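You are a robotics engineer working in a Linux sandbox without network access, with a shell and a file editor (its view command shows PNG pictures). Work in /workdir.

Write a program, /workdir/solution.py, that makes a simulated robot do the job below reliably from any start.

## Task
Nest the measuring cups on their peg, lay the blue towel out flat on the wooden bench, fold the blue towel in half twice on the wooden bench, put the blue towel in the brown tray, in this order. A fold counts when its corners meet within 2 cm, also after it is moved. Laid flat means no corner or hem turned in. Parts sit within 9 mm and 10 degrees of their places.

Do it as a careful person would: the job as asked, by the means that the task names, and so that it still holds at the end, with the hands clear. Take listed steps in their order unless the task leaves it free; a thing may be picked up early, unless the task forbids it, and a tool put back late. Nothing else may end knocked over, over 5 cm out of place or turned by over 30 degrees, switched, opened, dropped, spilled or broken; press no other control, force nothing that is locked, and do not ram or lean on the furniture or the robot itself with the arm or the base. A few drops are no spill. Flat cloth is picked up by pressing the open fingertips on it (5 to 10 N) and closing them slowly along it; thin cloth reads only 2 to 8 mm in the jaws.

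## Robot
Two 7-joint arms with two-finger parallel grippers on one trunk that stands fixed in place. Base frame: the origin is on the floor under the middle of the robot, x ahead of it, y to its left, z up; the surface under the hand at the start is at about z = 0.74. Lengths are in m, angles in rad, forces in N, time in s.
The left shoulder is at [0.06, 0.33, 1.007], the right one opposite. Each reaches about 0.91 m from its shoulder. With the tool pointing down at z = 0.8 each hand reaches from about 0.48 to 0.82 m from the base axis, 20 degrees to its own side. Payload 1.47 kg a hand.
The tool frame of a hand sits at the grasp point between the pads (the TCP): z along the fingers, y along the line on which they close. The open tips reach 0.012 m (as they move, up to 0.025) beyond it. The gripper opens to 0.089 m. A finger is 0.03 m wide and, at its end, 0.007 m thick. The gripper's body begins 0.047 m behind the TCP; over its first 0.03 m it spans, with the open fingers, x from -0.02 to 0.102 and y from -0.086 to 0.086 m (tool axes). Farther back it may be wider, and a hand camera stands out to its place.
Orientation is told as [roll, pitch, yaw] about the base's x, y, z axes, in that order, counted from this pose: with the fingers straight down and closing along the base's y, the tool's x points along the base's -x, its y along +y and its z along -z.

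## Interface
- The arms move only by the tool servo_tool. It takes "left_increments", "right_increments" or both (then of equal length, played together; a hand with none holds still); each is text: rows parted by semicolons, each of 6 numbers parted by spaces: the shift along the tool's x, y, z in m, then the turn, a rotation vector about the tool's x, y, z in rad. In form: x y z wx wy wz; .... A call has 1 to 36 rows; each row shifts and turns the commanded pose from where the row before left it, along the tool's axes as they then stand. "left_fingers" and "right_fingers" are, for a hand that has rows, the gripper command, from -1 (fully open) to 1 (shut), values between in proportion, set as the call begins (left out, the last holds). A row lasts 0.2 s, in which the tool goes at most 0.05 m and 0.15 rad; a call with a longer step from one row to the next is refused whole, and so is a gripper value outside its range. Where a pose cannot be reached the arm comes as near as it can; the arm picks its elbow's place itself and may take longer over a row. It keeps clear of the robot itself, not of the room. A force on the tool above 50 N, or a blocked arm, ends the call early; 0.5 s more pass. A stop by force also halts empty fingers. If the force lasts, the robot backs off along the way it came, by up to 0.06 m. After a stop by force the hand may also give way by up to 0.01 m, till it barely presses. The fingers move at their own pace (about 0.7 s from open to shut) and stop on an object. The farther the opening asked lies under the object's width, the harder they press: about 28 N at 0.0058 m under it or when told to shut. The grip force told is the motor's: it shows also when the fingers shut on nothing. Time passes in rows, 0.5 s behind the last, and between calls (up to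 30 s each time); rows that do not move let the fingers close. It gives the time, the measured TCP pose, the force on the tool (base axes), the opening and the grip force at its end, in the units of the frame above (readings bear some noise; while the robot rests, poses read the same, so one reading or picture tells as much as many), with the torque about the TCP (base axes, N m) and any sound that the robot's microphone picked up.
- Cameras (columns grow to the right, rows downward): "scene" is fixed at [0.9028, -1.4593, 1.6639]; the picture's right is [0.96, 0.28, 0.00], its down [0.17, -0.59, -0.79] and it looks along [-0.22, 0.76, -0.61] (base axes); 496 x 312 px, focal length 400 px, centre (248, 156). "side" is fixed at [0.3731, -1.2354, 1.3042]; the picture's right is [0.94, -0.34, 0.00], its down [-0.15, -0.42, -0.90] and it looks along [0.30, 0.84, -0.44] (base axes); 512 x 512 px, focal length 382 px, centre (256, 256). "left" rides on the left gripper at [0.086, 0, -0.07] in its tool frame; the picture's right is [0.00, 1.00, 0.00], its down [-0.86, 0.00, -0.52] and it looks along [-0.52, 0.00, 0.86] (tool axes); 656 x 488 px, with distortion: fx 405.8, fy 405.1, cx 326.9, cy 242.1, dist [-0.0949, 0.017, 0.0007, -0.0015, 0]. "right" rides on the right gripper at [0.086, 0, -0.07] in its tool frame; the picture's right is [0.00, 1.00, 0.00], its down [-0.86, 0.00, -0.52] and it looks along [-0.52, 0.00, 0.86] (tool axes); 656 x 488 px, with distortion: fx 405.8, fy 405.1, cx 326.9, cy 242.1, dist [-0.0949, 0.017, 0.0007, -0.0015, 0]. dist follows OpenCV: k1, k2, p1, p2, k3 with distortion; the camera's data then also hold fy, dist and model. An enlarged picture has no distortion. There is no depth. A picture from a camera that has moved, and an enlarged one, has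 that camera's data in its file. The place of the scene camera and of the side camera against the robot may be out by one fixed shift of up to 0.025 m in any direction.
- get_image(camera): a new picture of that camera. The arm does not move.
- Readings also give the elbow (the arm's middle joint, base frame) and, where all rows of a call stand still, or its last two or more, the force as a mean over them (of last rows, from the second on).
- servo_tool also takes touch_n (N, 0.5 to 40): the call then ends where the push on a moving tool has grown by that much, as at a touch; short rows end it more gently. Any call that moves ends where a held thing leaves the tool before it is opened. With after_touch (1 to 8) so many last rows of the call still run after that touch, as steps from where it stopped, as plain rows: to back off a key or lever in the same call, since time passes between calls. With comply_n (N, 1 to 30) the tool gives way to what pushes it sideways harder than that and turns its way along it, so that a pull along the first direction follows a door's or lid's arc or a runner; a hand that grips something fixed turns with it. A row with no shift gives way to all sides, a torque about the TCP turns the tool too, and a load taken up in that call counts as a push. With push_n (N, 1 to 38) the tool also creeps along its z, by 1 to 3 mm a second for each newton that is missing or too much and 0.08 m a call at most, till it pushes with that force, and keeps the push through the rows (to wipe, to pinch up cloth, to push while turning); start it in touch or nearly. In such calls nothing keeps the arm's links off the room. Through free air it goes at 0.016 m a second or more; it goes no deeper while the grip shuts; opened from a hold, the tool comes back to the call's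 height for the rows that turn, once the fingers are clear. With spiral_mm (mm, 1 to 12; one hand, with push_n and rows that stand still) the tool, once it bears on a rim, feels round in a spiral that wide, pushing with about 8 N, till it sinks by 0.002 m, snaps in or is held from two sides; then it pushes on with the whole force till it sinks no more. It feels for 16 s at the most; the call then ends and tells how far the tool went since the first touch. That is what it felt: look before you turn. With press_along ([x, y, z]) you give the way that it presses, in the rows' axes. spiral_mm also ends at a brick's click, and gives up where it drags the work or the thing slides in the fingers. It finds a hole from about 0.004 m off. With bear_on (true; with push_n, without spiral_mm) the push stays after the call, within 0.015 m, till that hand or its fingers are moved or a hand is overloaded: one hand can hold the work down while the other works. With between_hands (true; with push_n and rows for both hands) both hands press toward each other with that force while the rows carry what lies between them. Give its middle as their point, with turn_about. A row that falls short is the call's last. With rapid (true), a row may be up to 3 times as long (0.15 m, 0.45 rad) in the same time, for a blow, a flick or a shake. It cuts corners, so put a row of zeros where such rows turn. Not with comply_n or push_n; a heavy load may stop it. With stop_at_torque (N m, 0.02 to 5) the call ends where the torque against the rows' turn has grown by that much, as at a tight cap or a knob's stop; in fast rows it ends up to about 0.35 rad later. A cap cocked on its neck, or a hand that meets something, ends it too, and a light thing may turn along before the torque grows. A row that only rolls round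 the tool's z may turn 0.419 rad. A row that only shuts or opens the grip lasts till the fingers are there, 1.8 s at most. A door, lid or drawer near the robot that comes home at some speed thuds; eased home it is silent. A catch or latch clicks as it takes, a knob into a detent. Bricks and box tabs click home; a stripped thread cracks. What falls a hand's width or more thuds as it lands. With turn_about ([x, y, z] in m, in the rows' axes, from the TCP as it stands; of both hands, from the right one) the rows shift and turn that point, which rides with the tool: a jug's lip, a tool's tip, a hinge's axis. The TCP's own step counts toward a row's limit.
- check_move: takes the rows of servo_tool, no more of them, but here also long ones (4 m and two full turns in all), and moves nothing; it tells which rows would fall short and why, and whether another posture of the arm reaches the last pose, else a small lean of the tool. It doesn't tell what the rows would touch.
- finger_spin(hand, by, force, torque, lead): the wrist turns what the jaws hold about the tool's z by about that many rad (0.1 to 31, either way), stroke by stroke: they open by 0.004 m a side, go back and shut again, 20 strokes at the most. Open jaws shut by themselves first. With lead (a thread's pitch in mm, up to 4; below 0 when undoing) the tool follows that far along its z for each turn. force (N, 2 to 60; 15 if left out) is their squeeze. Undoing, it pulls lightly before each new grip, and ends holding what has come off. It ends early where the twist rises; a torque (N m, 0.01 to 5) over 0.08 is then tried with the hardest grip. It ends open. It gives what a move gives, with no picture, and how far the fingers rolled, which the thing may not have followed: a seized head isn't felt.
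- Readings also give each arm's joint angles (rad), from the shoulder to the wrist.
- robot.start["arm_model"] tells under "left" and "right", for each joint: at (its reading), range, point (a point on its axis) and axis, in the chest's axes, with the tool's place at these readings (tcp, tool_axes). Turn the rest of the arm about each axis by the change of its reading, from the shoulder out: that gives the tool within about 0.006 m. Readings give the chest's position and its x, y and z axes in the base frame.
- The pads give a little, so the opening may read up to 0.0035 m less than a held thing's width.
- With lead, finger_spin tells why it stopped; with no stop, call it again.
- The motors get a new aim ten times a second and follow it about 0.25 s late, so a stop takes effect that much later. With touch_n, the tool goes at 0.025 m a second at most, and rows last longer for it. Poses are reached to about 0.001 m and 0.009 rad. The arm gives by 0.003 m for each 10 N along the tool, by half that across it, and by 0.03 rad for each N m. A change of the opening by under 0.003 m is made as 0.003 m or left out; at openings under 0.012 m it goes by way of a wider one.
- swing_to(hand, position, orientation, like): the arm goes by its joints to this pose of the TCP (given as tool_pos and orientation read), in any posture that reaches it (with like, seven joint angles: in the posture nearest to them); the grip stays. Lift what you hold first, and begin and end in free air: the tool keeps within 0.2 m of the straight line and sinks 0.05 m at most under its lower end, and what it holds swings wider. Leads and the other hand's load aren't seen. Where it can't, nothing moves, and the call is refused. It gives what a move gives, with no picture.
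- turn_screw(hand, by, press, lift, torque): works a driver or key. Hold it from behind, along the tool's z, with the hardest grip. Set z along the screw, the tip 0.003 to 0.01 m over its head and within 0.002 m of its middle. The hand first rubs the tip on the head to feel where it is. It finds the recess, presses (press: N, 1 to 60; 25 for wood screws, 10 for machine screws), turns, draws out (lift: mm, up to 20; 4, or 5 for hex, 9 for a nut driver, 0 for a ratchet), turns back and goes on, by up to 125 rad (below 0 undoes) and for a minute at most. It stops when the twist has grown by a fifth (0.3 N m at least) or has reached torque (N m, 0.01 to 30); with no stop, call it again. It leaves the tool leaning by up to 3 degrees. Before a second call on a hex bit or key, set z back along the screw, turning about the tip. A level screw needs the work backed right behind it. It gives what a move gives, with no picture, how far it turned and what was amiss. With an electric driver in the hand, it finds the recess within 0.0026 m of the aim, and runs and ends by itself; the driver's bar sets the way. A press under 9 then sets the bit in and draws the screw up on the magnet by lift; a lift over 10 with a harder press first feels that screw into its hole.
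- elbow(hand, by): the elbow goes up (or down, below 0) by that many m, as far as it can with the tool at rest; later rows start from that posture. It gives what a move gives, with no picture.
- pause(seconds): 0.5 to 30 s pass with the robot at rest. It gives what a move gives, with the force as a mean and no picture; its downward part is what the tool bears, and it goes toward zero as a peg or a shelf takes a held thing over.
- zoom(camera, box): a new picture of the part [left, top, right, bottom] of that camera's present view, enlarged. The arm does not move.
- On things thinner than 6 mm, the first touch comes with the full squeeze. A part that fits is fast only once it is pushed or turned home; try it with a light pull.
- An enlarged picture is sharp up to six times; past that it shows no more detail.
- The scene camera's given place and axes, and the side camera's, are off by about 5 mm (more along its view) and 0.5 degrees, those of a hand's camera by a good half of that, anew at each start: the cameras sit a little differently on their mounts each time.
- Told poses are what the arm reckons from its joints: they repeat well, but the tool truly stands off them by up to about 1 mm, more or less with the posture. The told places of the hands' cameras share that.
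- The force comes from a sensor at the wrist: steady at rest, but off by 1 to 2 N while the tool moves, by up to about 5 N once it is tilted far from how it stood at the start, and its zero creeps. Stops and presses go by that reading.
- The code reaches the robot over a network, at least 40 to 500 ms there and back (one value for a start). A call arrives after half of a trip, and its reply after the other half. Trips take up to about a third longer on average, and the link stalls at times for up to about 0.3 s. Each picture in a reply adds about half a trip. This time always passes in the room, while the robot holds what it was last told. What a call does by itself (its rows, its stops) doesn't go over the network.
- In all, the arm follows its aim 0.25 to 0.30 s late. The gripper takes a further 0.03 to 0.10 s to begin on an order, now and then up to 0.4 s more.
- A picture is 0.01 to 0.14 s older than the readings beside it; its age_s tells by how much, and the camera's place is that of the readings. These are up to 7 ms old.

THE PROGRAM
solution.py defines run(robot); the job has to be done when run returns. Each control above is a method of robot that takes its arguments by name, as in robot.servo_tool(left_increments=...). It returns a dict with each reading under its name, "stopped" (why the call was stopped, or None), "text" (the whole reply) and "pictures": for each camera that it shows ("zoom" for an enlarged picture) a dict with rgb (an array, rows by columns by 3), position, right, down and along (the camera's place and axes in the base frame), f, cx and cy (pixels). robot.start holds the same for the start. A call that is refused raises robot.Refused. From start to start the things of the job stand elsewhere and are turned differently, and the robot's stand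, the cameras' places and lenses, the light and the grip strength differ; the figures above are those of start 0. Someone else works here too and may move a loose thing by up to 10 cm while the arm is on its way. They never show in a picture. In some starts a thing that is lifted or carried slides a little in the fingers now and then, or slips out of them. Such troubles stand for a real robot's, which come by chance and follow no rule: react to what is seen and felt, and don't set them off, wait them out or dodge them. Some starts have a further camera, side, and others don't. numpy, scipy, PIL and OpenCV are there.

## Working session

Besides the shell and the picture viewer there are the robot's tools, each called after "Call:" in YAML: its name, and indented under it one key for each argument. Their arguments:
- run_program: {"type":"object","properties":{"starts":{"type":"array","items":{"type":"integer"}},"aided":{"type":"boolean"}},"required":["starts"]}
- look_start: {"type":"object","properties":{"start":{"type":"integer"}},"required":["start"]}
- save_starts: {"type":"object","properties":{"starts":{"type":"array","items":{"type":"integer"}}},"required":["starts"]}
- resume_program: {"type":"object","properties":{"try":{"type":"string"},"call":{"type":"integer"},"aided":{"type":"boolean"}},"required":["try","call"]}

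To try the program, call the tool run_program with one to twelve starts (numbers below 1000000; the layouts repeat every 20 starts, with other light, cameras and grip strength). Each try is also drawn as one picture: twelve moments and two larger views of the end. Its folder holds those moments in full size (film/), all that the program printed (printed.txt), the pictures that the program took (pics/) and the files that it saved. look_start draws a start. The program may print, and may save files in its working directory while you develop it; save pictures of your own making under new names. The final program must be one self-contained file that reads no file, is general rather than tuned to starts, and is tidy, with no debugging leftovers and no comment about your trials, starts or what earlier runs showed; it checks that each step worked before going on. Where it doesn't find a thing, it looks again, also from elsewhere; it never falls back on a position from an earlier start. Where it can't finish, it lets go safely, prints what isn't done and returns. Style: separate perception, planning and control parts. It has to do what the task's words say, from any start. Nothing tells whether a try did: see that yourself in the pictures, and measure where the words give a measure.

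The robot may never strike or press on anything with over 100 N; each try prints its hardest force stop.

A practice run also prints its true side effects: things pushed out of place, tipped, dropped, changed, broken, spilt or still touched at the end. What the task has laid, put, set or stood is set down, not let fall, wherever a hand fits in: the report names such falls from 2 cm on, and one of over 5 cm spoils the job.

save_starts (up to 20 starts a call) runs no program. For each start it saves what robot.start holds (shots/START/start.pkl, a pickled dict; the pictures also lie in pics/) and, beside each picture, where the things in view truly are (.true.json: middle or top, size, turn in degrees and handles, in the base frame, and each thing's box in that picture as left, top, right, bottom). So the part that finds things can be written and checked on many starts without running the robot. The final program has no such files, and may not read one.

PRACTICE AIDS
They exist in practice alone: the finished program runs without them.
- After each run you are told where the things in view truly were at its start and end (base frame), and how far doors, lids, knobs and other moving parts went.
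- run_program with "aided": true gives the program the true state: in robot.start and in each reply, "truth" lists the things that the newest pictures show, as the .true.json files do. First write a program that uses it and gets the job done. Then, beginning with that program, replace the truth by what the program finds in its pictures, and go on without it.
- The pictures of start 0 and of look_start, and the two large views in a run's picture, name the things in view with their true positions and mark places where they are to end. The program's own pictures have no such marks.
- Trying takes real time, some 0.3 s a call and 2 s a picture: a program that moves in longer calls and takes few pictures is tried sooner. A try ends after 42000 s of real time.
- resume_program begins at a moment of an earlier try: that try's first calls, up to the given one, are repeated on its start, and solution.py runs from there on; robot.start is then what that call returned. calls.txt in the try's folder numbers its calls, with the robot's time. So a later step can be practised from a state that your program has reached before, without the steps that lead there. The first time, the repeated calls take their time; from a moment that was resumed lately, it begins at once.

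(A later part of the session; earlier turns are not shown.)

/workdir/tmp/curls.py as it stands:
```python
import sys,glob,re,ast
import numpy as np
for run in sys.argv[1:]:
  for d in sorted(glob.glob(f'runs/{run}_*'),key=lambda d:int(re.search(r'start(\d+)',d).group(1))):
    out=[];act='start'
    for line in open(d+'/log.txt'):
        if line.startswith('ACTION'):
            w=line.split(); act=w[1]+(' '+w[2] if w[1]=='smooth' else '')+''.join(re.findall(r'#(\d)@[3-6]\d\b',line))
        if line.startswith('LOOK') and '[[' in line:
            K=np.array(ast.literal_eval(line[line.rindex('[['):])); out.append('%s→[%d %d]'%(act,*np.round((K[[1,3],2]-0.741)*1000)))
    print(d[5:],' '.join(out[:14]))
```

```bash
cd /workdir; cat src/50_control.py src/90_run.py; cat dev/dbg.py dev/towel_dbg.py
```

```text
# ----------------------------------------------------------------------------
# Control: arms and cameras
# ----------------------------------------------------------------------------
class Arms:
    """Moves the hands along paths given in the base frame.

    Rows count from the commanded pose, which is not told; aim is its estimate from the rows sent and the poses read.
    """

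    ROW_SHIFT, ROW_TURN, ROWS = 0.048, 0.145, 36

    def __init__(self, robot):
        self.robot = robot
        self.state = robot.start
        self.model = {hand: Kinematics(robot.start, hand) for hand in HANDS}
        self.aim = {hand: self.pose(hand) for hand in HANDS}

    def pose(self, hand):
        axes = Rotation.from_euler("xyz", self.state[hand + "_orientation"]).as_matrix() @ FINGERS_DOWN
        return Pose(self.state[hand + "_tool_pos"], axes)

    def place(self, hand):
        return np.array(self.state[hand + "_tool_pos"])

    def joints(self, hand):
        return np.array(self.state[hand + "_joint angles"])

    def force(self, hand):
        return np.array(self.state[hand + "_contact_force"])

    def opening(self, hand):
        return self.state[hand + "_opening"]

    def is_at(self, hand, pose):
        return self.pose(hand).distance_to(pose) < 0.006 and self.pose(hand).angle_to(pose) < 0.035

    def _servo(self, rows, openings, options):
        arguments = dict(options)
        for hand, hand_rows in rows.items():
            arguments[hand + "_increments"] = "; ".join(" ".join(f"{v:.6f}" for v in row) for row in hand_rows)
            if hand in openings:
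                arguments[hand + "_fingers"] = float(np.clip(1 - 2 * openings[hand] / FULL_OPENING, -1, 1))
        self.state = self.robot.servo_tool(**arguments)
        for hand, hand_rows in rows.items():
            for row in hand_rows:
                self.aim[hand] = self.aim[hand] * Pose(row[:3], turn(row[3:]))
            diverted = self.state["stopped"] or "push_n" in options or hand + " hand out of reach" in self.state["text"]
            on_course = not diverted and self.is_at(hand, self.aim[hand])
            self.aim[hand] = self.aim[hand].toward(self.pose(hand), 0.6 if on_course else 1.0)
        return not self.state["stopped"]

    def follow(self, paths, speed=0.24, openings=None, **options):
        """Runs the hands together through their lists of poses; False if the robot stopped early."""
        poses = {hand: self.aim[hand] for hand in paths}
        rows = {hand: [] for hand in paths}
        row_shift, row_turn = min(0.2 * speed, self.ROW_SHIFT), min(0.03 + speed, self.ROW_TURN)
        for goals in zip(*paths.values()):
            legs = {hand: (goal.place - poses[hand].place, turn_vector(poses[hand].axes.T @ goal.axes))
                    for hand, goal in zip(paths, goals)}
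            count = max(max(np.linalg.norm(shift) / row_shift, np.linalg.norm(twist) / row_turn)
                        for shift, twist in legs.values())
            count = max(1, int(np.ceil(count - 1e-6)))
            for (hand, (shift, twist)), goal in zip(legs.items(), goals):
                for k in range(count):
                    axes = poses[hand].axes @ turn(twist * k / count)
                    rows[hand].append(np.r_[axes.T @ shift, twist] / count)
                poses[hand] = goal
        total = len(next(iter(rows.values())))
        return all(self._servo({hand: r[first:first + self.ROWS] for hand, r in rows.items()}, openings or {}, options)
                   for first in range(0, total, self.ROWS))

    def move(self, hand, pose, opening=None, **options):
        """A straight move of one hand."""
        return self.follow({hand: [pose]}, openings=None if opening is None else {hand: opening}, **options)

    def shift(self, shifts, **options):
        """Shifts each hand by its vector, keeping its axes."""
        return self.follow({hand: [self.aim[hand].moved(by)] for hand, by in shifts.items()}, **options)

    def lift(self, hands, height=0.9):
        """Takes these hands straight up till they are clear of all that stands on the bench."""
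        lifts = {hand: (height - self.place(hand)[2]) * UP for hand in hands if self.place(hand)[2] < height - 0.01}
        if lifts:
            self.shift(lifts)

    def grip(self, openings, rows=1, **options):
        """Sets the fingers while the hands stand still."""
        return self._servo({hand: [np.zeros(6)] * rows for hand in openings}, openings, options)

    def pause(self, seconds):
        self.state = self.robot.pause(seconds=seconds)

    def travel(self, goals, openings=None, speed=0.24):
        """Takes the hands through free air to their poses; True if all arrive."""
        paths = {hand: self.model[hand].route(self.joints(hand), self.aim[hand], goal) for hand, goal in goals.items()}
        self.follow(paths, speed=speed, openings=openings)
        return all(self.is_at(hand, goal) for hand, goal in goals.items())

    def untwist(self, hand):
        """Lifts an empty hand well clear and lets the arm swing back into its natural posture."""
        model = self.model[hand]
        azimuth = SIDE[hand] * max(SIDE[hand] * model.azimuth(self.place(hand)), 0.0)
        pose = Pose(at_height(model.shoulder[:2] + 0.45 * direction(azimuth), 1.05), tool_axes(azimuth + np.pi))
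        self.lift([hand], 0.97)
        try:
            self.state = self.robot.swing_to(hand=hand, position=pose.place.tolist(), like=model.posture(pose).tolist(),
                                             orientation=[0.0, 0.0, float(wrap(azimuth + np.pi))])
        except self.robot.Refused:
            return
        self.aim[hand] = self.pose(hand)

    def reach(self, goals, openings=None):
        """Takes empty hands through free air to their poses, untwisting an arm where that is needed."""
        for again in (False, True):
            for hand, goal in goals.items():
                if not self.is_at(hand, goal) and (again or self.model[hand].is_twisted(self.joints(hand))):
                    self.untwist(hand)
            steps = plan_turns(self.model, {hand: self.joints(hand) for hand in HANDS}, self.aim, goals)
            if steps is None:
                log('  NO WAY', {h: g.place for h, g in goals.items()})  # DBG
                break
            if all(self.travel(step, openings) for step in steps):
                return True
        return False


class Eyes:
    """Takes pictures with the hands' cameras and keeps what is known about each camera."""

    def __init__(self, arms):
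        self.arms, self.mounts, self.wood = arms, {}, {}
        self.tool_in_camera = {hand: told_pose(arms.state["pictures"][hand]).inverse() * arms.pose(hand) for hand in HANDS}

    def shoot(self, hand):
        """A raw picture, with the hand's pose and the parts of the robot that may show in it."""
        picture = self.arms.robot.get_image(camera=hand)["pictures"][hand]
        tool, other = told_pose(picture) * self.tool_in_camera[hand], OTHER[hand]
        hiding = [tool.apply(part) for part in finger_parts(self.arms.opening(hand))]
        hiding += [self.arms.pose(other).apply(part) for part in hand_parts(self.arms.opening(other))]
        balls = self.arms.model[other].balls(self.arms.joints(other))
        hiding += [ball + ARM_RADIUS * BALL for ball in balls]
        ahead = [part for part in hiding if ((part - picture["position"]) @ picture["along"]).min() > 0.01]
        return picture, tool, ahead

    def calibrate(self, hand, shots):
        """Finds a camera's mount and colour cast from shots with open fingers; gives their views."""
        self.mounts[hand] = Mount([shot[0] for shot in shots], [shot[1] for shot in shots])
        self.wood[hand] = np.median([View(picture, hiding=hiding).wood for picture, _, hiding in shots], 0)
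        return [self.view(hand, shot) for shot in shots]

    def view(self, hand, shot):
        view = View(shot[0], self.mounts[hand].pose, self.wood[hand], shot[2])
        view.tool = shot[1]
        return view

    def look(self, hand):
        return self.view(hand, self.shoot(hand))

    def overview(self):
        return View(self.arms.robot.get_image(camera="scene")["pictures"]["scene"])

    def seek(self, hand, find, places):
        """Looks from over one place after the other till find makes out its thing in the views; None if it never does."""
        views = []
        for place in places:
            self.arms.reach({hand: overhead(self.arms.model[hand], np.asarray(place))}, {hand: FULL_OPENING})
            views.append(self.look(hand))
            thing = find(views)
            if thing:
                return thing
        return None


# ----------------------------------------------------------------------------
# The job
# ----------------------------------------------------------------------------
def survey(arms, eyes):
    """Each hand looks over its half of the bench from three sides, which also calibrates its camera."""
    shots = {hand: [eyes.shoot(hand)] for hand in HANDS}
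    for around, lean in ((-1.6, 0.0), (0.0, 0.37), (1.6, 0.0)):
        arms.travel({hand: plan_view(arms.model[hand], np.array([0.53, 0.32 * SIDE[hand], BENCH_Z + 0.03]), 0.5,
                                     around * SIDE[hand], lean) for hand in HANDS})
        for hand in HANDS:
            shots[hand].append(eyes.shoot(hand))
    return {hand: eyes.calibrate(hand, shots[hand])[1:] for hand in HANDS}


class Job:
    """The whole job, each step only after the one before has worked."""

    STEPS = ("nest the measuring cups", "lay the towel flat", "fold the towel in half", "fold it in half again",
             "put the towel in the tray")
    BOARD_SEARCH = [(0.45, 0.3), (0.65, 0.3), (0.45, 0.5)]

    def __init__(self, robot):
        self.arms = Arms(robot)
        self.eyes = Eyes(self.arms)
        self.cups, self.towel = None, None

    def run(self):
        views = survey(self.arms, self.eyes)
        self.cups = CupJob(self.arms, self.eyes, views["left"])
        edge, tray = find_bench_edge(views["left"] + views["right"]), find_tray(views["right"])
        self.arms.reach({"right": rest_pose("right")})
        if SKIP_CUPS(self): self.cups.run = lambda: True  # DBG
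        if not self.cups.run():
            return
        log('CUPS True')  # DBG
        board = self.cups.board or self.eyes.seek("left", find_board, self.BOARD_SEARCH)
        tray = self.eyes.seek("right", find_tray, ([tray.middle] if tray else []) + TowelJob.TRAY_SEARCH)
        if board and tray:
            log('TRAY', tray.middle, round(tray.angle, 3), tray_truth(self.arms.robot))  # DBG
            scene = Scene(edge, tray, board, [cup for cup in self.cups.cups.values() if cup])
            log('SCENE edge %.3f lane %.3f' % (edge, scene.lane), scene.bed.middle, scene.bed.angle)  # DBG
            self.towel = TowelJob(ClothHands(self.arms, self.eyes, scene))
            self.towel.run()

    def withdraw(self):
        """Sets down what is still held and takes the hands clear."""
        if self.cups and self.cups.hold:
            self.cups.set_down(self.cups.held)
        if self.towel:
            self.towel.hands.set_down()
        self.arms.lift(HANDS)
        self.arms.reach({hand: rest_pose(hand) for hand in HANDS})

    def undone(self):
        nested = self.cups is not None and len(self.cups.nested) == len(INNER_CUPS)
        return self.STEPS[nested + (self.towel.done if self.towel else 0):]


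def run(robot):
    robot = Spy(robot)  # DBG
    job = Job(robot)
    for part in (job.run, job.withdraw):
        try:
            part()
        except robot.Refused as refusal:
            print("The robot refused a move:", refusal)
    print("Not done: " + ", ".join(job.undone()) + "." if job.undone() else "The job is done.")
    log('END', job.undone(), 't=%.0f' % robot.t)  # DBG

# ---- development only ----
import time, os, pickle, builtins
np.set_printoptions(precision=3, suppress=True, linewidth=250)
_log = open('log.txt', 'a')
def log(*a): builtins.print(*a, file=_log, flush=True)
def start_no():
    import re
    m = re.search(r'start(\d+)', os.getcwd()); return int(m.group(1)) if m else 0
class Spy:
    def __init__(s, robot):
        s._r = robot; s.start = robot.start; s.Refused = robot.Refused; s.n = 0; s.truth = robot.start.get('truth'); s.t = 0
    def __getattr__(s, name):
        f = getattr(s._r, name)
        def call(**kw):
            t = time.time(); s.n += 1
            try: r = f(**kw)
            except s.Refused as e:
                log('#%d %s REFUSED %s' % (s.n, name, str(e)[:200])); raise
            if r.get('truth'): s.truth = r['truth']
            if 'time' in r:
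                s.t = r['time']
                hs = [h for h in HANDS if h + '_increments' in kw or kw.get('hand') == h] or HANDS
                opts = {k: v for k, v in kw.items() if 'incr' not in k and k not in ('position', 'orientation', 'like', 'hand')}
                rows = [kw[k].count(';') + 1 for k in kw if 'incr' in k]
                log('#%d t=%.1f w=%.0f %s%s %s' % (s.n, r['time'], time.time() - t, name[:5], rows[:1], ' '.join('%s=%s' % (k[:8], round(v, 2) if isinstance(v, float) else v) for k, v in opts.items())),
                    ' | '.join('%s %s %s F%s op%.4f/%.0f q%s' % (h[0], np.array(r[h + '_tool_pos']), np.round(r[h + '_orientation'], 2), np.array(r[h + '_contact_force']), r[h + '_opening'], r[h + '_gripper_force'], np.round(r[h + '_joint angles'], 1)) for h in hs),
                    (r['stopped'] or '')[:110], r.get('sound', ''))
            else: log('#%d %s %s' % (s.n, name, kw.get('camera', '')))
            return r
        return call
    def thing(s, key):
        for t in s.truth or []:
            if key in t['name']: return t
    def towel(s, cam='scene'):
        s.get_image(camera=cam); t = s.thing('towel')
        if t: log('   TOWEL open', t.get('lies_open'), 'top', t.get('top_z'), t.get('own_corners'), {k: v for k, v in t.items() if k not in ('name', 'centre', 'corners', 'top_z', 'own_corners', 'lies_open', 'box')})
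        return t
def report(r, cup):
    t = r.thing(cup.name + ' measuring') if r.truth else None
    out = 'share %.2f at %s tilt %.1f yaw %.1f' % (cup.share, cup.pose.place * 1000, np.degrees(cup.tilt), np.degrees(heading(cup.pose.axes[:, 0])))
    if t:
        mid = cup.pose.apply([(HANDLE_END - CUP_RADIUS[cup.name]) / 2, 0, (-CUP_HEIGHT + PEG_HEIGHT * (cup.name == 'teal')) / 2])
        out += ' | err %s yaw %.1f truetilt %s' % (np.round((mid - t['centre']) * 1000, 1), np.degrees(wrap(heading(cup.pose.axes[:, 0]) - np.radians(t['yaw'] - 90))), t.get('tilt'))
    return out
import glob, json
def truth_of(job, corner):
    t = job.arms.robot.thing('towel')
    if not t: return ''
    K = np.array(t['own_corners'])
    if isinstance(corner, np.ndarray):
        d = np.linalg.norm(K[:, :2] - corner, axis=1); return '(%.2f %.2f) #%d@%.0f' % (*corner, d.argmin(), d.min() * 1000)
    k = np.linalg.norm(K[:, :2] - corner.place, axis=1).argmin()
    return '%s gap%.0f true#%d err %s z%.3f' % (corner.hem, corner.gap * 1000, k, np.round((corner.place - K[k, :2]) * 1000), K[k, 2])
NLOOK = [0]
def record(job, towel):
    r = job.arms.robot; t = r.thing('towel'); NLOOK[0] += 1
    log('LOOK', NLOOK[0], 'call', r.n, 't=%.0f' % r.t, 'held []', 'area %.3f' % (towel.area / .1512 if towel.found else 0), 'open', t and t.get('lies_open'),
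        [('%.2f' % c.score, truth_of(job, c)) for c in towel.corners] if towel.found and not FOLDED[0] else '', t and t['own_corners'])
    if towel.found and (towel.area > 0.13 or FOLDED[0]):
        q = Quad(towel); log('  QUAD sides', q.sides, 'gaps', np.round(q.gaps * 1000), 'len', np.round(np.array(q.lengths) * 1000).astype(int), 'wid', np.round(np.array(q.widths) * 1000).astype(int))
    y = job.scene.lane if not towel.found or abs(towel.middle[1] - job.scene.lane) < 0.15 else towel.middle[1]
    im = draw_map(towel, (0.2, y - 0.3), (0.84, y + 0.3), extra=t['own_corners'] if t else (), corners=not FOLDED[0])
    cv2.imwrite('map_%02d.png' % NLOOK[0], im); MAP0[0] = np.array([0.2, y - 0.3])
FOLDED = [0]
def tell_plan(job, towel, plan, took):
    if not plan: return log('ACTION none took %.1f' % took)
    pair = plan[0]
    kind = 'hem' if all(p.hold.depth for p in pair) else 'edge' if any(p.hold.depth for p in pair) else 'blind'
    log('ACTION', kind, '%.2f' % pair[0].cost, 'best %.2f' % hold_pairs(towel)[0][0], [truth_of(job.hands, p.hold.spot) for p in pair], 'faces', [int(p.face()) for p in pair], 'lean', [round(p.lean, 2) for p in pair], 'took %.1f' % took)
    f = 'map_%02d.png' % NLOOK[0]; im = cv2.imread(f)
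    if im is not None:
        for p in pair:
            a, b = ((np.array([p.hold.spot + k * PINCH / 2 * p.hold.inward for k in (1, -1)]) - MAP0[0]) / 0.002)[:, ::-1].round().astype(int)
            cv2.line(im, tuple(a), tuple(b), (0, 0, 255) if p.hand == 'left' else (0, 140, 255), 3)
        cv2.imwrite(f, im)
MAP0 = [0]
SHOTS = []
def shot(hands, tag, which=HANDS):
    for h in which:
        p = hands.arms.robot.get_image(camera=h)['pictures'][h]
        im = p['rgb'][190:420, 97:557, ::-1].copy(); cv2.putText(im, h[0] + ' ' + tag, (3, 14), 0, 0.45, (0, 255, 255), 1)
        SHOTS.append(im); cv2.imwrite('shot_%02d.png' % len(SHOTS), im)
    t = hands.arms.robot.thing('towel'); log('  SHOT', len(SHOTS), tag, t and t['own_corners'], t and t['top_z'])
def corner_errors(r, q):
    t = r.thing('towel')
    if t:
        K = np.array(t['own_corners']); k = np.linalg.norm(K[:, None, :2] - q.corners, axis=2).argmin(1); inward = np.sign(q.corners.mean(0) - q.corners[k])
        log('  CORNERS', np.round(np.c_[(K[:, :2] - q.corners[k]) * inward, K[:, 2] - 0.741] * 1000).astype(int).tolist(), 'near', [int(x) for x in np.flatnonzero(K[:, 0] < q.corners[:, 0].mean())], 'flat', q.is_flat())
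def setup(robot, cups=True):
    r = Spy(robot); arms = Arms(r); eyes = Eyes(arms)
    views = survey(arms, eyes)
    job = CupJob(arms, eyes, views['left'])
    tray = find_tray(views['right'])
    edge = find_bench_edge(views['left'] + views['right'])
    if cups:
        arms.travel({'right': rest_pose('right')}); log('CUPS', job.run())
    scene = Scene(edge, tray, job.board, [c for c in job.cups.values() if c and (cups or job.board.gap(c.pose.place) < 0)])
    log('SCENE edge %.3f lane %.3f' % (edge, scene.lane), scene.bed.middle, scene.bed.angle)
    return r, arms, eyes, ClothHands(arms, eyes, scene)

def fold_errors(r, tag):
    t = r.thing('towel'); K = np.array(t['own_corners']) if t else None
    if t: log('ERR', tag, 'pairs', np.round((K[0] - K[1]) * 1000), np.round((K[3] - K[2]) * 1000), 'max4 %.0f' % (1000 * max(np.linalg.norm(a - b) for a in K for b in K)), 'flat4 %.0f' % (1000 * max(np.linalg.norm((a - b)[:2]) for a in K for b in K)), 'top', t['top_z'], np.round((K - K.mean(0) * [1, 1, 0] - [0, 0, 0.741]) * 1000).astype(int).tolist())
def load_pic(f):
    d = json.load(open(f[:-4] + '.json')); d['rgb'] = cv2.imread(f)[:, :, ::-1].copy(); return d
def resume_setup(robot, run):
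    """Rebuilds what the survey of an earlier try found."""
    first = pickle.load(open('/workdir/shots/%d/start.pkl' % start_no(), 'rb'))
    r = Spy(robot); now = dict(robot.start); r.start = first
    arms = Arms(r); eyes = Eyes(arms); views = {}
    for hand in HANDS:
        pics = [load_pic(f) for f in sorted(glob.glob('/workdir/runs/%s_start%d/pics/*_%s.png' % (run, start_no(), hand)))[1:5]]
        tools = [told_pose(p) * eyes.tool_in_camera[hand] for p in pics]
        views[hand] = eyes.calibrate(hand, [(p, t, [t.apply(part) for part in finger_parts(FULL_OPENING)]) for p, t in zip(pics, tools)])[1:]
    job = CupJob(arms, eyes, views['left'])
    scene = Scene(find_bench_edge(views['left'] + views['right']), find_tray(views['right']), job.board, [job.cups['teal']])
    arms.state = now; arms.aim = {hand: arms.pose(hand) for hand in HANDS}
    return r, arms, eyes, ClothHands(arms, eyes, scene)
def run_no():
    import re
    m = re.search(r'(\d+)_', os.path.basename(os.getcwd())); return int(m.group(1)) if m else 0

def frame_errors(K):
    """Corners relative to their mean, along the hands' line (y) and across it."""
    return np.round((K - K.mean(0) * [1, 1, 0] - [0, 0, 0.741]) * 1000).astype(int).tolist()
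def peek(hands, tag):
    r = hands.arms.robot
    if type(r._r).__name__ == 'Fake': return
    p = np.mean([hands.tips(h) for h in hands.held], 0) - [0.03 * (tag in ('laid',)), 0, 0.09 * (tag in ('hang',))]
    d = r.start['pictures']['scene']; v = p - d['position']; z = v @ d['along']
    u, w = d['cx'] + d['f'] * (v @ d['right']) / z, d['cy'] + d['f'] * (v @ d['down']) / z
    box = [int(max(u - 62, 0)), int(max(w - 44, 0))]; box += [box[0] + 124, box[1] + 88]
    try:
        im = r.zoom(camera='scene', box=box)['pictures']['zoom']['rgb'][:, :, ::-1]
        im = cv2.resize(im, (460, 326), interpolation=cv2.INTER_AREA); cv2.putText(im, tag, (3, 30), 0, 0.45, (0, 255, 255), 1)
        PEEKS.append(tag); cv2.imwrite('peek_%02d.png' % len(PEEKS), im)
    except Exception as e: log('peek failed', e)
    t = r.thing('towel')
    if t: log('  PEEK', len(PEEKS), tag, np.array(t['own_corners']).mean(0), frame_errors(np.array(t['own_corners'])))
PEEKS = []

def SKIP_CUPS(job): return type(job.arms.robot._r).__name__ == 'Fake'
def tray_truth(r):
    t = r.thing('brown tray'); return t and (t['centre'], round(np.radians(t['yaw'] + 90), 3))
def check(job, towel, stage):
    fold_errors(job.arms.robot, ('fold1', 'fold2', 'tray')[job.done - 1]); log('RESULT', job.done, '->', stage, 't=%.0f' % job.arms.robot.t)
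    if job.done >= 2 and stage >= 3 and CLOSEUP:
        c = towel.quad.corners[2 if job.done == 2 else 1]
        job.arms.reach({'right': overhead(job.arms.model['right'], 0.8 * c + 0.2 * towel.middle, 0.22)}); job.hands.eyes.look('right'); log('CLOSEUP call', job.arms.robot.n)
CLOSEUP = True
def measure(hands, pair, tag):
    t = hands.arms.robot.thing('towel')
    if not t: return
    K = np.array(t['own_corners']); h = pair[1].hold
    left = normal(h.along); d = np.c_[(K[:, :2] - h.spot) @ left, (K[:, :2] - h.spot) @ h.along, K[:, 2] - 0.741] * 1000
    log('  M', tag, 'y', d[:, 0].round().astype(int).tolist(), 'x', d[:, 1].round().astype(int).tolist(), 'z', d[:, 2].round().astype(int).tolist(), 'op', hands.arms.opening('left'), hands.arms.opening('right'))
```

```bash
cd /workdir; cat tmp/cornerview.py; cat tmp/foldtab.py; for k in fold1 fold2 tray; do python3 tmp/foldtab.py $k 039; done; python3 tmp/curls.py 039; cat dev/fake.py; ls runs | tail -30; ls runs/039_start45
```

```text
exec(open('/workdir/tmp/lanes.py').read().split("if __name__")[0])
import pickle
def corner_view(model, corner, camera, tilt, dist):
    for lean in np.arange(0.0, 0.9, 0.05):
        pose = viewpoint(tool_axes(heading(-camera), -tilt * camera + lean * direction(model.azimuth(corner))), at_height(corner, BENCH_Z), dist)
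        if model.strain(pose) < 0.97: break
    return pose,lean
for s in (0,1,2,3,4,5,8,9,12,14):
    edge,tray,board,cup=truth_scene(s); sc=Scene(edge,tray,board,[cup])
    if s==3: sc.note_tray(Rectangle(tray.middle+[0,-0.13],tray.angle,tray.size))
    st=pickle.load(open(f'/workdir/shots/{s}/start.pkl','rb')); M={h:Kinematics(st,h) for h in HANDS}
    out='%2d'%s
    for far,d in ((-1,0.035),(1,0.495)):
      for mode in (('lat',) if far<0 else ('lat','diag')):
        poses={}
        for h in HANDS:
            c=sc.in_lane(d)+[0,SIDE[h]*0.168]; diag=unit([far,SIDE[h]]); cam=np.array([0,SIDE[h]]) if mode=='lat' else diag
            p,lean=corner_view(M[h],c,cam,0.2 if mode=='lat' else 0.05,0.26); eye=(p*CAMERA).place; poses[h]=p
            out+=' %s%s lean %.2f sens %.2f z%.2f st%.2f|'%(mode[0],h[0],lean,(eye[:2]-c)@diag/(eye[2]-BENCH_Z),p.place[2],M[h].strain(p))
        out+=' cl %.2f ||'%clearance(M,poses)
    print(out)
import sys,glob,re,numpy as np
tag=sys.argv[1]; rows=[]
for d in sorted(sum((glob.glob(f'runs/{r}_start*') for r in sys.argv[2:]),[])):
    q=None;n=0;seen=False
    for l in open(d+'/log.txt'):
        if l.startswith('LOOK'): n=l.split()[1]; q=None
        if 'QUAD' in l: q=[np.array(x.split(),float) for x in re.findall(r'\[([^\]]*)\]',l)]
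        if l.startswith('ERR '+tag) and q and len(q)==4:
            a,b=[np.array(x.split(),float) for x in re.findall(r'\[([^\]]*)\]',l)[:2]]
            err=max(np.linalg.norm(a),np.linalg.norm(b)) if tag=='fold1' else float(re.search(r'max4 (\d+)',l).group(1))
            if tag=='fold1' and seen: continue
            seen=True
            rows.append((err,'%s:%s'%(d[5:].replace('_start','s'),n),'gaps',q[1].astype(int).tolist(),'len %d-%d'%(q[2].min(),q[2].max()),q[2][[0,-1]].astype(int).tolist(),'wid %d-%d'%(q[3].min(),q[3].max()),q[3][[0,-1]].astype(int).tolist(),l[l.index('[['):].strip() if tag!='fold1' and '[[' in l else (a.tolist(),b.tolist())))
for r in sorted(rows): print('%3.0f'%r[0],*r[1:])
  2 039s43:6 gaps [2, 5, 4, 3] len 230-232 [232, 232] wid 338-340 [338, 340] ([0.0, 0.0, -2.0], [0.0, 0.0, -1.0])
  2 039s47:6 gaps [1, 3, 5, 3] len 230-232 [232, 230] wid 336-340 [336, 340] ([1.0, -2.0, 1.0], [0.0, -1.0, 2.0])
  3 039s51:9 gaps [1, 3, 8, 3] len 228-232 [232, 230] wid 336-342 [338, 340] ([3.0, -1.0, 1.0], [-1.0, -3.0, 1.0])
  4 039s41:9 gaps [3, 3, 9, 2] len 228-232 [232, 230] wid 336-342 [336, 342] ([2.0, -3.0, 2.0], [1.0, -3.0, 2.0])
  5 039s46:9 gaps [3, 5, 8, 1] len 230-232 [232, 232] wid 336-342 [338, 342] ([1.0, -4.0, -2.0], [-1.0, -1.0, -1.0])
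  5 039s40:8 gaps [1, 3, 6, 1] len 230-232 [230, 230] wid 338-340 [338, 340] ([-1.0, -3.0, 2.0], [0.0, -5.0, 2.0])
  5 039s42:7 gaps [1, 4, 7, 3] len 228-232 [230, 230] wid 336-342 [336, 342] ([0.0, -4.0, 1.0], [0.0, -5.0, 2.0])
  6 039s44:8 gaps [3, 6, 5, 3] len 229-233 [233, 232] wid 336-346 [336, 346] ([-1.0, -6.0, -2.0], [1.0, -5.0, -1.0])
  6 039s48:7 gaps [1, 7, 6, 1] len 228-230 [230, 230] wid 336-342 [338, 342] ([-1.0, -6.0, 2.0], [-3.0, -3.0, 1.0])
 18 039s50:10 gaps [1, 5, 6, 2] len 232-232 [232, 232] wid 338-342 [340, 340] ([-6.0, -7.0, -15.0], [-1.0, -1.0, -2.0])
 32 039s45:7 gaps [1, 7, 10, 2] len 228-232 [230, 230] wid 336-344 [336, 344] ([-10.0, 21.0, -22.0], [-4.0, 4.0, -1.0])
  9 039s51:10 gaps [2, 5, 5, 6] len 172-176 [172, 174] wid 225-231 [227, 230] [[3, 5, 0], [-2, -2, 1], [-5, -1, 2], [4, -2, 4]]
 10 039s44:9 gaps [3, 8, 5, 3] len 172-175 [172, 173] wid 224-232 [226, 232] [[0, -4, 1], [4, 5, 0], [-1, -3, 6], [-3, 2, 2]]
 11 039s46:10 gaps [2, 5, 7, 2] len 173-175 [174, 173] wid 226-235 [229, 235] [[-1, 0, 1], [3, 5, 0], [1, -3, 5], [-4, -3, 2]]
 12 039s50:11 gaps [3, 5, 4, 4] len 172-176 [172, 173] wid 225-233 [229, 233] [[-3, -1, 3], [5, 4, 0], [0, -2, 9], [-4, 0, 4]]
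 13 039s43:7 gaps [3, 5, 5, 3] len 171-175 [174, 173] wid 227-233 [229, 233] [[0, -2, 2], [4, 8, 0], [0, -4, 4], [-4, -1, 3]]
 14 039s42:8 gaps [3, 5, 4, 9] len 170-178 [172, 170] wid 225-231 [229, 229] [[1, 4, 0], [-4, -1, 3], [-5, -2, 5], [9, 0, 8]]
 16 039s41:10 gaps [2, 5, 9, 7] len 172-177 [172, 173] wid 223-231 [225, 231] [[6, -2, 0], [1, -2, 2], [-9, 4, 3], [2, -1, 3]]
 18 039s48:8 gaps [2, 5, 9, 5] len 172-176 [174, 172] wid 223-233 [225, 230] [[9, -5, 0], [-6, 4, 1], [-5, 1, 3], [2, -1, 5]]
 21 039s40:9 gaps [4, 4, 8, 7] len 172-179 [172, 175] wid 225-233 [229, 230] [[6, -1, 0], [7, -3, 2], [-15, 2, 0], [3, 2, 4]]
 23 039s47:7 gaps [2, 6, 5, 7] len 172-177 [172, 173] wid 221-231 [225, 231] [[8, -6, 0], [-4, 0, 0], [-1, -6, 8], [-2, 11, 11]]
 36 039s45:8 gaps [2, 5, 6, 5] len 171-177 [174, 171] wid 222-231 [228, 230] [[-5, -6, 7], [5, 20, 22], [6, -9, 0], [-5, -7, 0]]
  7 039s43:8 gaps [4, 3, 5, 3] len 230-235 [234, 231] wid 174-179 [177, 177] [[-1, 2, 8], [1, -3, 6], [-2, -3, 11], [1, 3, 9]]
  7 039s44:10 gaps [5, 5, 6, 3] len 226-235 [235, 230] wid 175-178 [177, 178] [[-2, 1, 7], [2, -2, 6], [-1, -1, 12], [1, 2, 9]]
  7 039s46:11 gaps [6, 4, 3, 1] len 228-236 [236, 230] wid 176-177 [177, 176] [[1, 1, 7], [2, -3, 6], [-2, -1, 11], [-2, 3, 9]]
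  7 039s51:11 gaps [3, 4, 5, 4] len 230-235 [235, 231] wid 175-178 [178, 177] [[3, -3, 6], [-2, 1, 7], [-1, 2, 9], [0, -1, 11]]
  8 039s50:12 gaps [4, 4, 5, 3] len 228-237 [237, 230] wid 175-178 [177, 176] [[-1, 1, 10], [3, -2, 6], [-2, -1, 13], [-1, 2, 11]]
 10 039s42:9 gaps [2, 3, 7, 4] len 231-235 [235, 231] wid 175-181 [179, 177] [[0, -1, 6], [-1, 2, 8], [0, 4, 10], [2, -4, 15]]
 12 039s41:11 gaps [3, 7, 5, 3] len 229-236 [236, 229] wid 175-179 [176, 179] [[-3, -4, 6], [-2, -1, 8], [4, 6, 8], [1, 0, 9]]
 12 039s48:9 gaps [3, 8, 2, 4] len 229-237 [237, 231] wid 176-179 [177, 176] [[-6, -4, 7], [5, 2, 7], [1, 2, 9], [1, 1, 10]]
 18 039s47:8 gaps [2, 4, 4, 3] len 229-236 [236, 230] wid 174-178 [178, 176] [[-5, -5, 6], [2, 2, 6], [-3, 2, 13], [6, 3, 18]]
 19 039s40:10 gaps [1, 8, 4, 6] len 230-236 [234, 232] wid 176-180 [176, 180] [[-1, -4, 6], [-2, -5, 7], [2, 14, 8], [2, -6, 10]]
 42 039s45:9 gaps [3, 3, 3, 3] len 230-234 [234, 230] wid 174-177 [175, 174] [[-6, 6, 13], [18, -16, 33], [-7, 1, 6], [-6, 7, 7]]
039_start40 start→[19 1] blind0→[12 0] edge2→[25 0] hem0→[24 0] hem0→[22 -103] smooth far→[10 0] smooth near→[10 0] fold1→[0 2] fold2→[2 4] carry→[7 10]
039_start41 start→[0 1] blind10→[0 0] edge1→[0 0] edge0→[0 0] edge→[6 0] hem30→[18 -123] smooth far→[18 0] smooth near→[18 0] fold1→[0 2] fold2→[2 3] carry→[8 9]
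039_start42 start→[11 1] blind10→[0 0] edge13→[0 0] hem30→[24 -114] smooth far→[19 0] smooth near→[20 0] fold1→[0 2] fold2→[3 8] carry→[8 15]
039_start43 shove→[0 0] blind30→[5 0] hem21→[-118 16] smooth far→[0 12] smooth near→[0 12] fold1→[2 0] fold2→[0 3] carry→[6 9]
039_start44 start→[18 20] blind10→[0 0] edge1→[21 0] edge30→[20 0] hem21→[-98 12] smooth far→[1 10] smooth near→[1 10] fold1→[2 0] fold2→[0 2] carry→[6 9]
039_start45 start→[0 0] blind13→[0 1] blind0→[24 0] hem2→[-80 0] smooth far→[15 0] smooth near→[20 0] fold1→[22 5] fold2→[22 0] carry→[33 7]
039_start46 start→[0 1] blind10→[0 0] edge→[0 0] hem30→[26 -111] smooth far→[24 0] hem21→[-130 8] smooth far→[0 8] smooth near→[0 8] fold1→[2 0] fold2→[0 2] carry→[6 9]
039_start47 start→[15 0] blind0→[0 0] hem30→[23 -94] smooth far→[19 0] smooth near→[19 0] fold1→[3 2] fold2→[0 11] carry→[6 18]
039_start48 start→[0 1] blind10→[0 0] edge3→[0 0] hem30→[15 -113] smooth far→[8 0] smooth near→[8 0] fold1→[0 1] fold2→[1 5] carry→[7 10]
039_start49 start→[0 0] blind13→[1 0] edge→[1 0] edge2→[25 0] edge1→[16 0] hem21→[17 0] edge1→[7 0] edge2→[13 0] hem12→[12 0] hem→[1 0] edge3→[0 0] hem03→[0 1] edge01→[0 2] hem2→[3 10]
039_start50 start→[7 1] blind0→[8 0] edge3→[1 0] hem30→[0 -114] smooth far→[0 0] smooth near→[0 0] hem2→[-122 2] smooth far→[14 2] smooth near→[13 2] fold1→[15 0] fold2→[0 4] carry→[6 11]
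039_start51 shove→[3 0] blind13→[0 0] edge10→[0 0] edge3→[0 0] hem30→[0 0] hem30→[23 -114] smooth far→[16 0] smooth near→[16 0] fold1→[0 1] fold2→[1 4] carry→[7 11]
"""A kinematic stand-in for the robot, to catch plain coding errors before a try."""
import pickle, sys, os
os.makedirs('/workdir/tmp/fake_start1', exist_ok=True); os.chdir('/workdir/tmp/fake_start1'); open('log.txt','w').close()
exec(open('/workdir/solution.py').read()); exec(open('/workdir/dev/offline.py').read())
class Fake:
    class Refused(Exception): pass
    def __init__(s, run):
        s.start = pickle.load(open('/workdir/shots/1/start.pkl','rb')); s.st = dict(s.start); s.st.pop('pictures')
        s.M = {h: Kinematics(s.start, h) for h in HANDS}
        s.pics = {h: [load_pic(f) for f in sorted(glob.glob(f'/workdir/runs/{run}/pics/*_{h}.png'))][1:5] for h in HANDS}
        s.top = {h: [load_pic('/workdir/runs/'+f) for f in sys.argv[2:]] for h in HANDS}; s.n = 0
    def pose(s,h): return Pose(s.st[h+'_tool_pos'], Rotation.from_euler('xyz', s.st[h+'_orientation']).as_matrix() @ FINGERS_DOWN)
    def put(s,h,p):
        s.st[h+'_tool_pos']=list(p.place); s.st[h+'_orientation']=list(Rotation.from_matrix(p.axes@FINGERS_DOWN).as_euler('xyz'))
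        j=s.M[h].posture(p)
        if j is None: print('OUT OF REACH',h,p.place,p.axes[:,2])
        else: s.st[h+'_joint angles']=list(j)
    def servo_tool(s, **kw):
        for h in HANDS:
            if h+'_increments' in kw:
                p=s.pose(h); rows=[np.array(r.split(),float) for r in kw[h+'_increments'].split(';')]
                for r in rows:
                    assert np.linalg.norm(r[:3])<=0.05*(3 if kw.get('rapid') else 1) and np.linalg.norm(r[3:])<=0.15*(3 if kw.get('rapid') else 1); p=p*Pose(r[:3],turn(r[3:]))
                s.put(h,p)
                if h+'_fingers' in kw: s.st[h+'_opening']=max(0.0035,(1-kw[h+'_fingers'])/2*FULL_OPENING)
        s.st['time']+=0.5+0.2*len(rows); return dict(s.st,stopped=None,text='')
    def pause(s,seconds): return dict(s.st,stopped=None,text='')
    def swing_to(s,hand,position,orientation,like): s.put(hand,Pose(position,Rotation.from_euler('xyz',orientation).as_matrix()@FINGERS_DOWN)); return s.pause(0)
    def get_image(s,camera):
        if camera not in HANDS: return {'pictures':{'scene':load_pic(sorted(glob.glob('/workdir/runs/035_start6/pics/*_scene.png'))[4])}}
        if s.pics[camera]: return {'pictures':{camera:s.pics[camera].pop(0)}}
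        import inspect; names=[f.function for f in inspect.stack()]
        if 'seek' in names or 'check' in names: return {'pictures':{camera:load_pic('/workdir/runs/035_start6/pics/'+os.environ.get('TRAYPIC','252')+'_right.png')}}
        if s.st[camera+'_tool_pos'][2]>1.05: s.n+=1
        return {'pictures':{camera:s.top[camera][(s.n-1)//1%len(s.top[camera])]}}
if sys.argv[1]!="x": run(Fake(sys.argv[1]))
035_start6
035_start7
036_start0
036_start1
037_start2
037_start3
038_start20
038_start23
038_start24
038_start26
038_start28
038_start29
038_start30
038_start31
038_start33
038_start35
038_start38
038_start39
039_start40
039_start41
039_start42
039_start43
039_start44
039_start45
039_start46
039_start47
039_start48
039_start49
039_start50
039_start51
calls.txt
film.png
log.txt
map_01.png
map_02.png
map_03.png
map_04.png
map_05.png
map_06.png
map_07.png
map_08.png
map_09.png
peek_01.png
peek_02.png
peek_03.png
peek_04.png
peek_05.png
printed.txt
shot_01.png
shot_02.png
shot_03.png
solution.py
```

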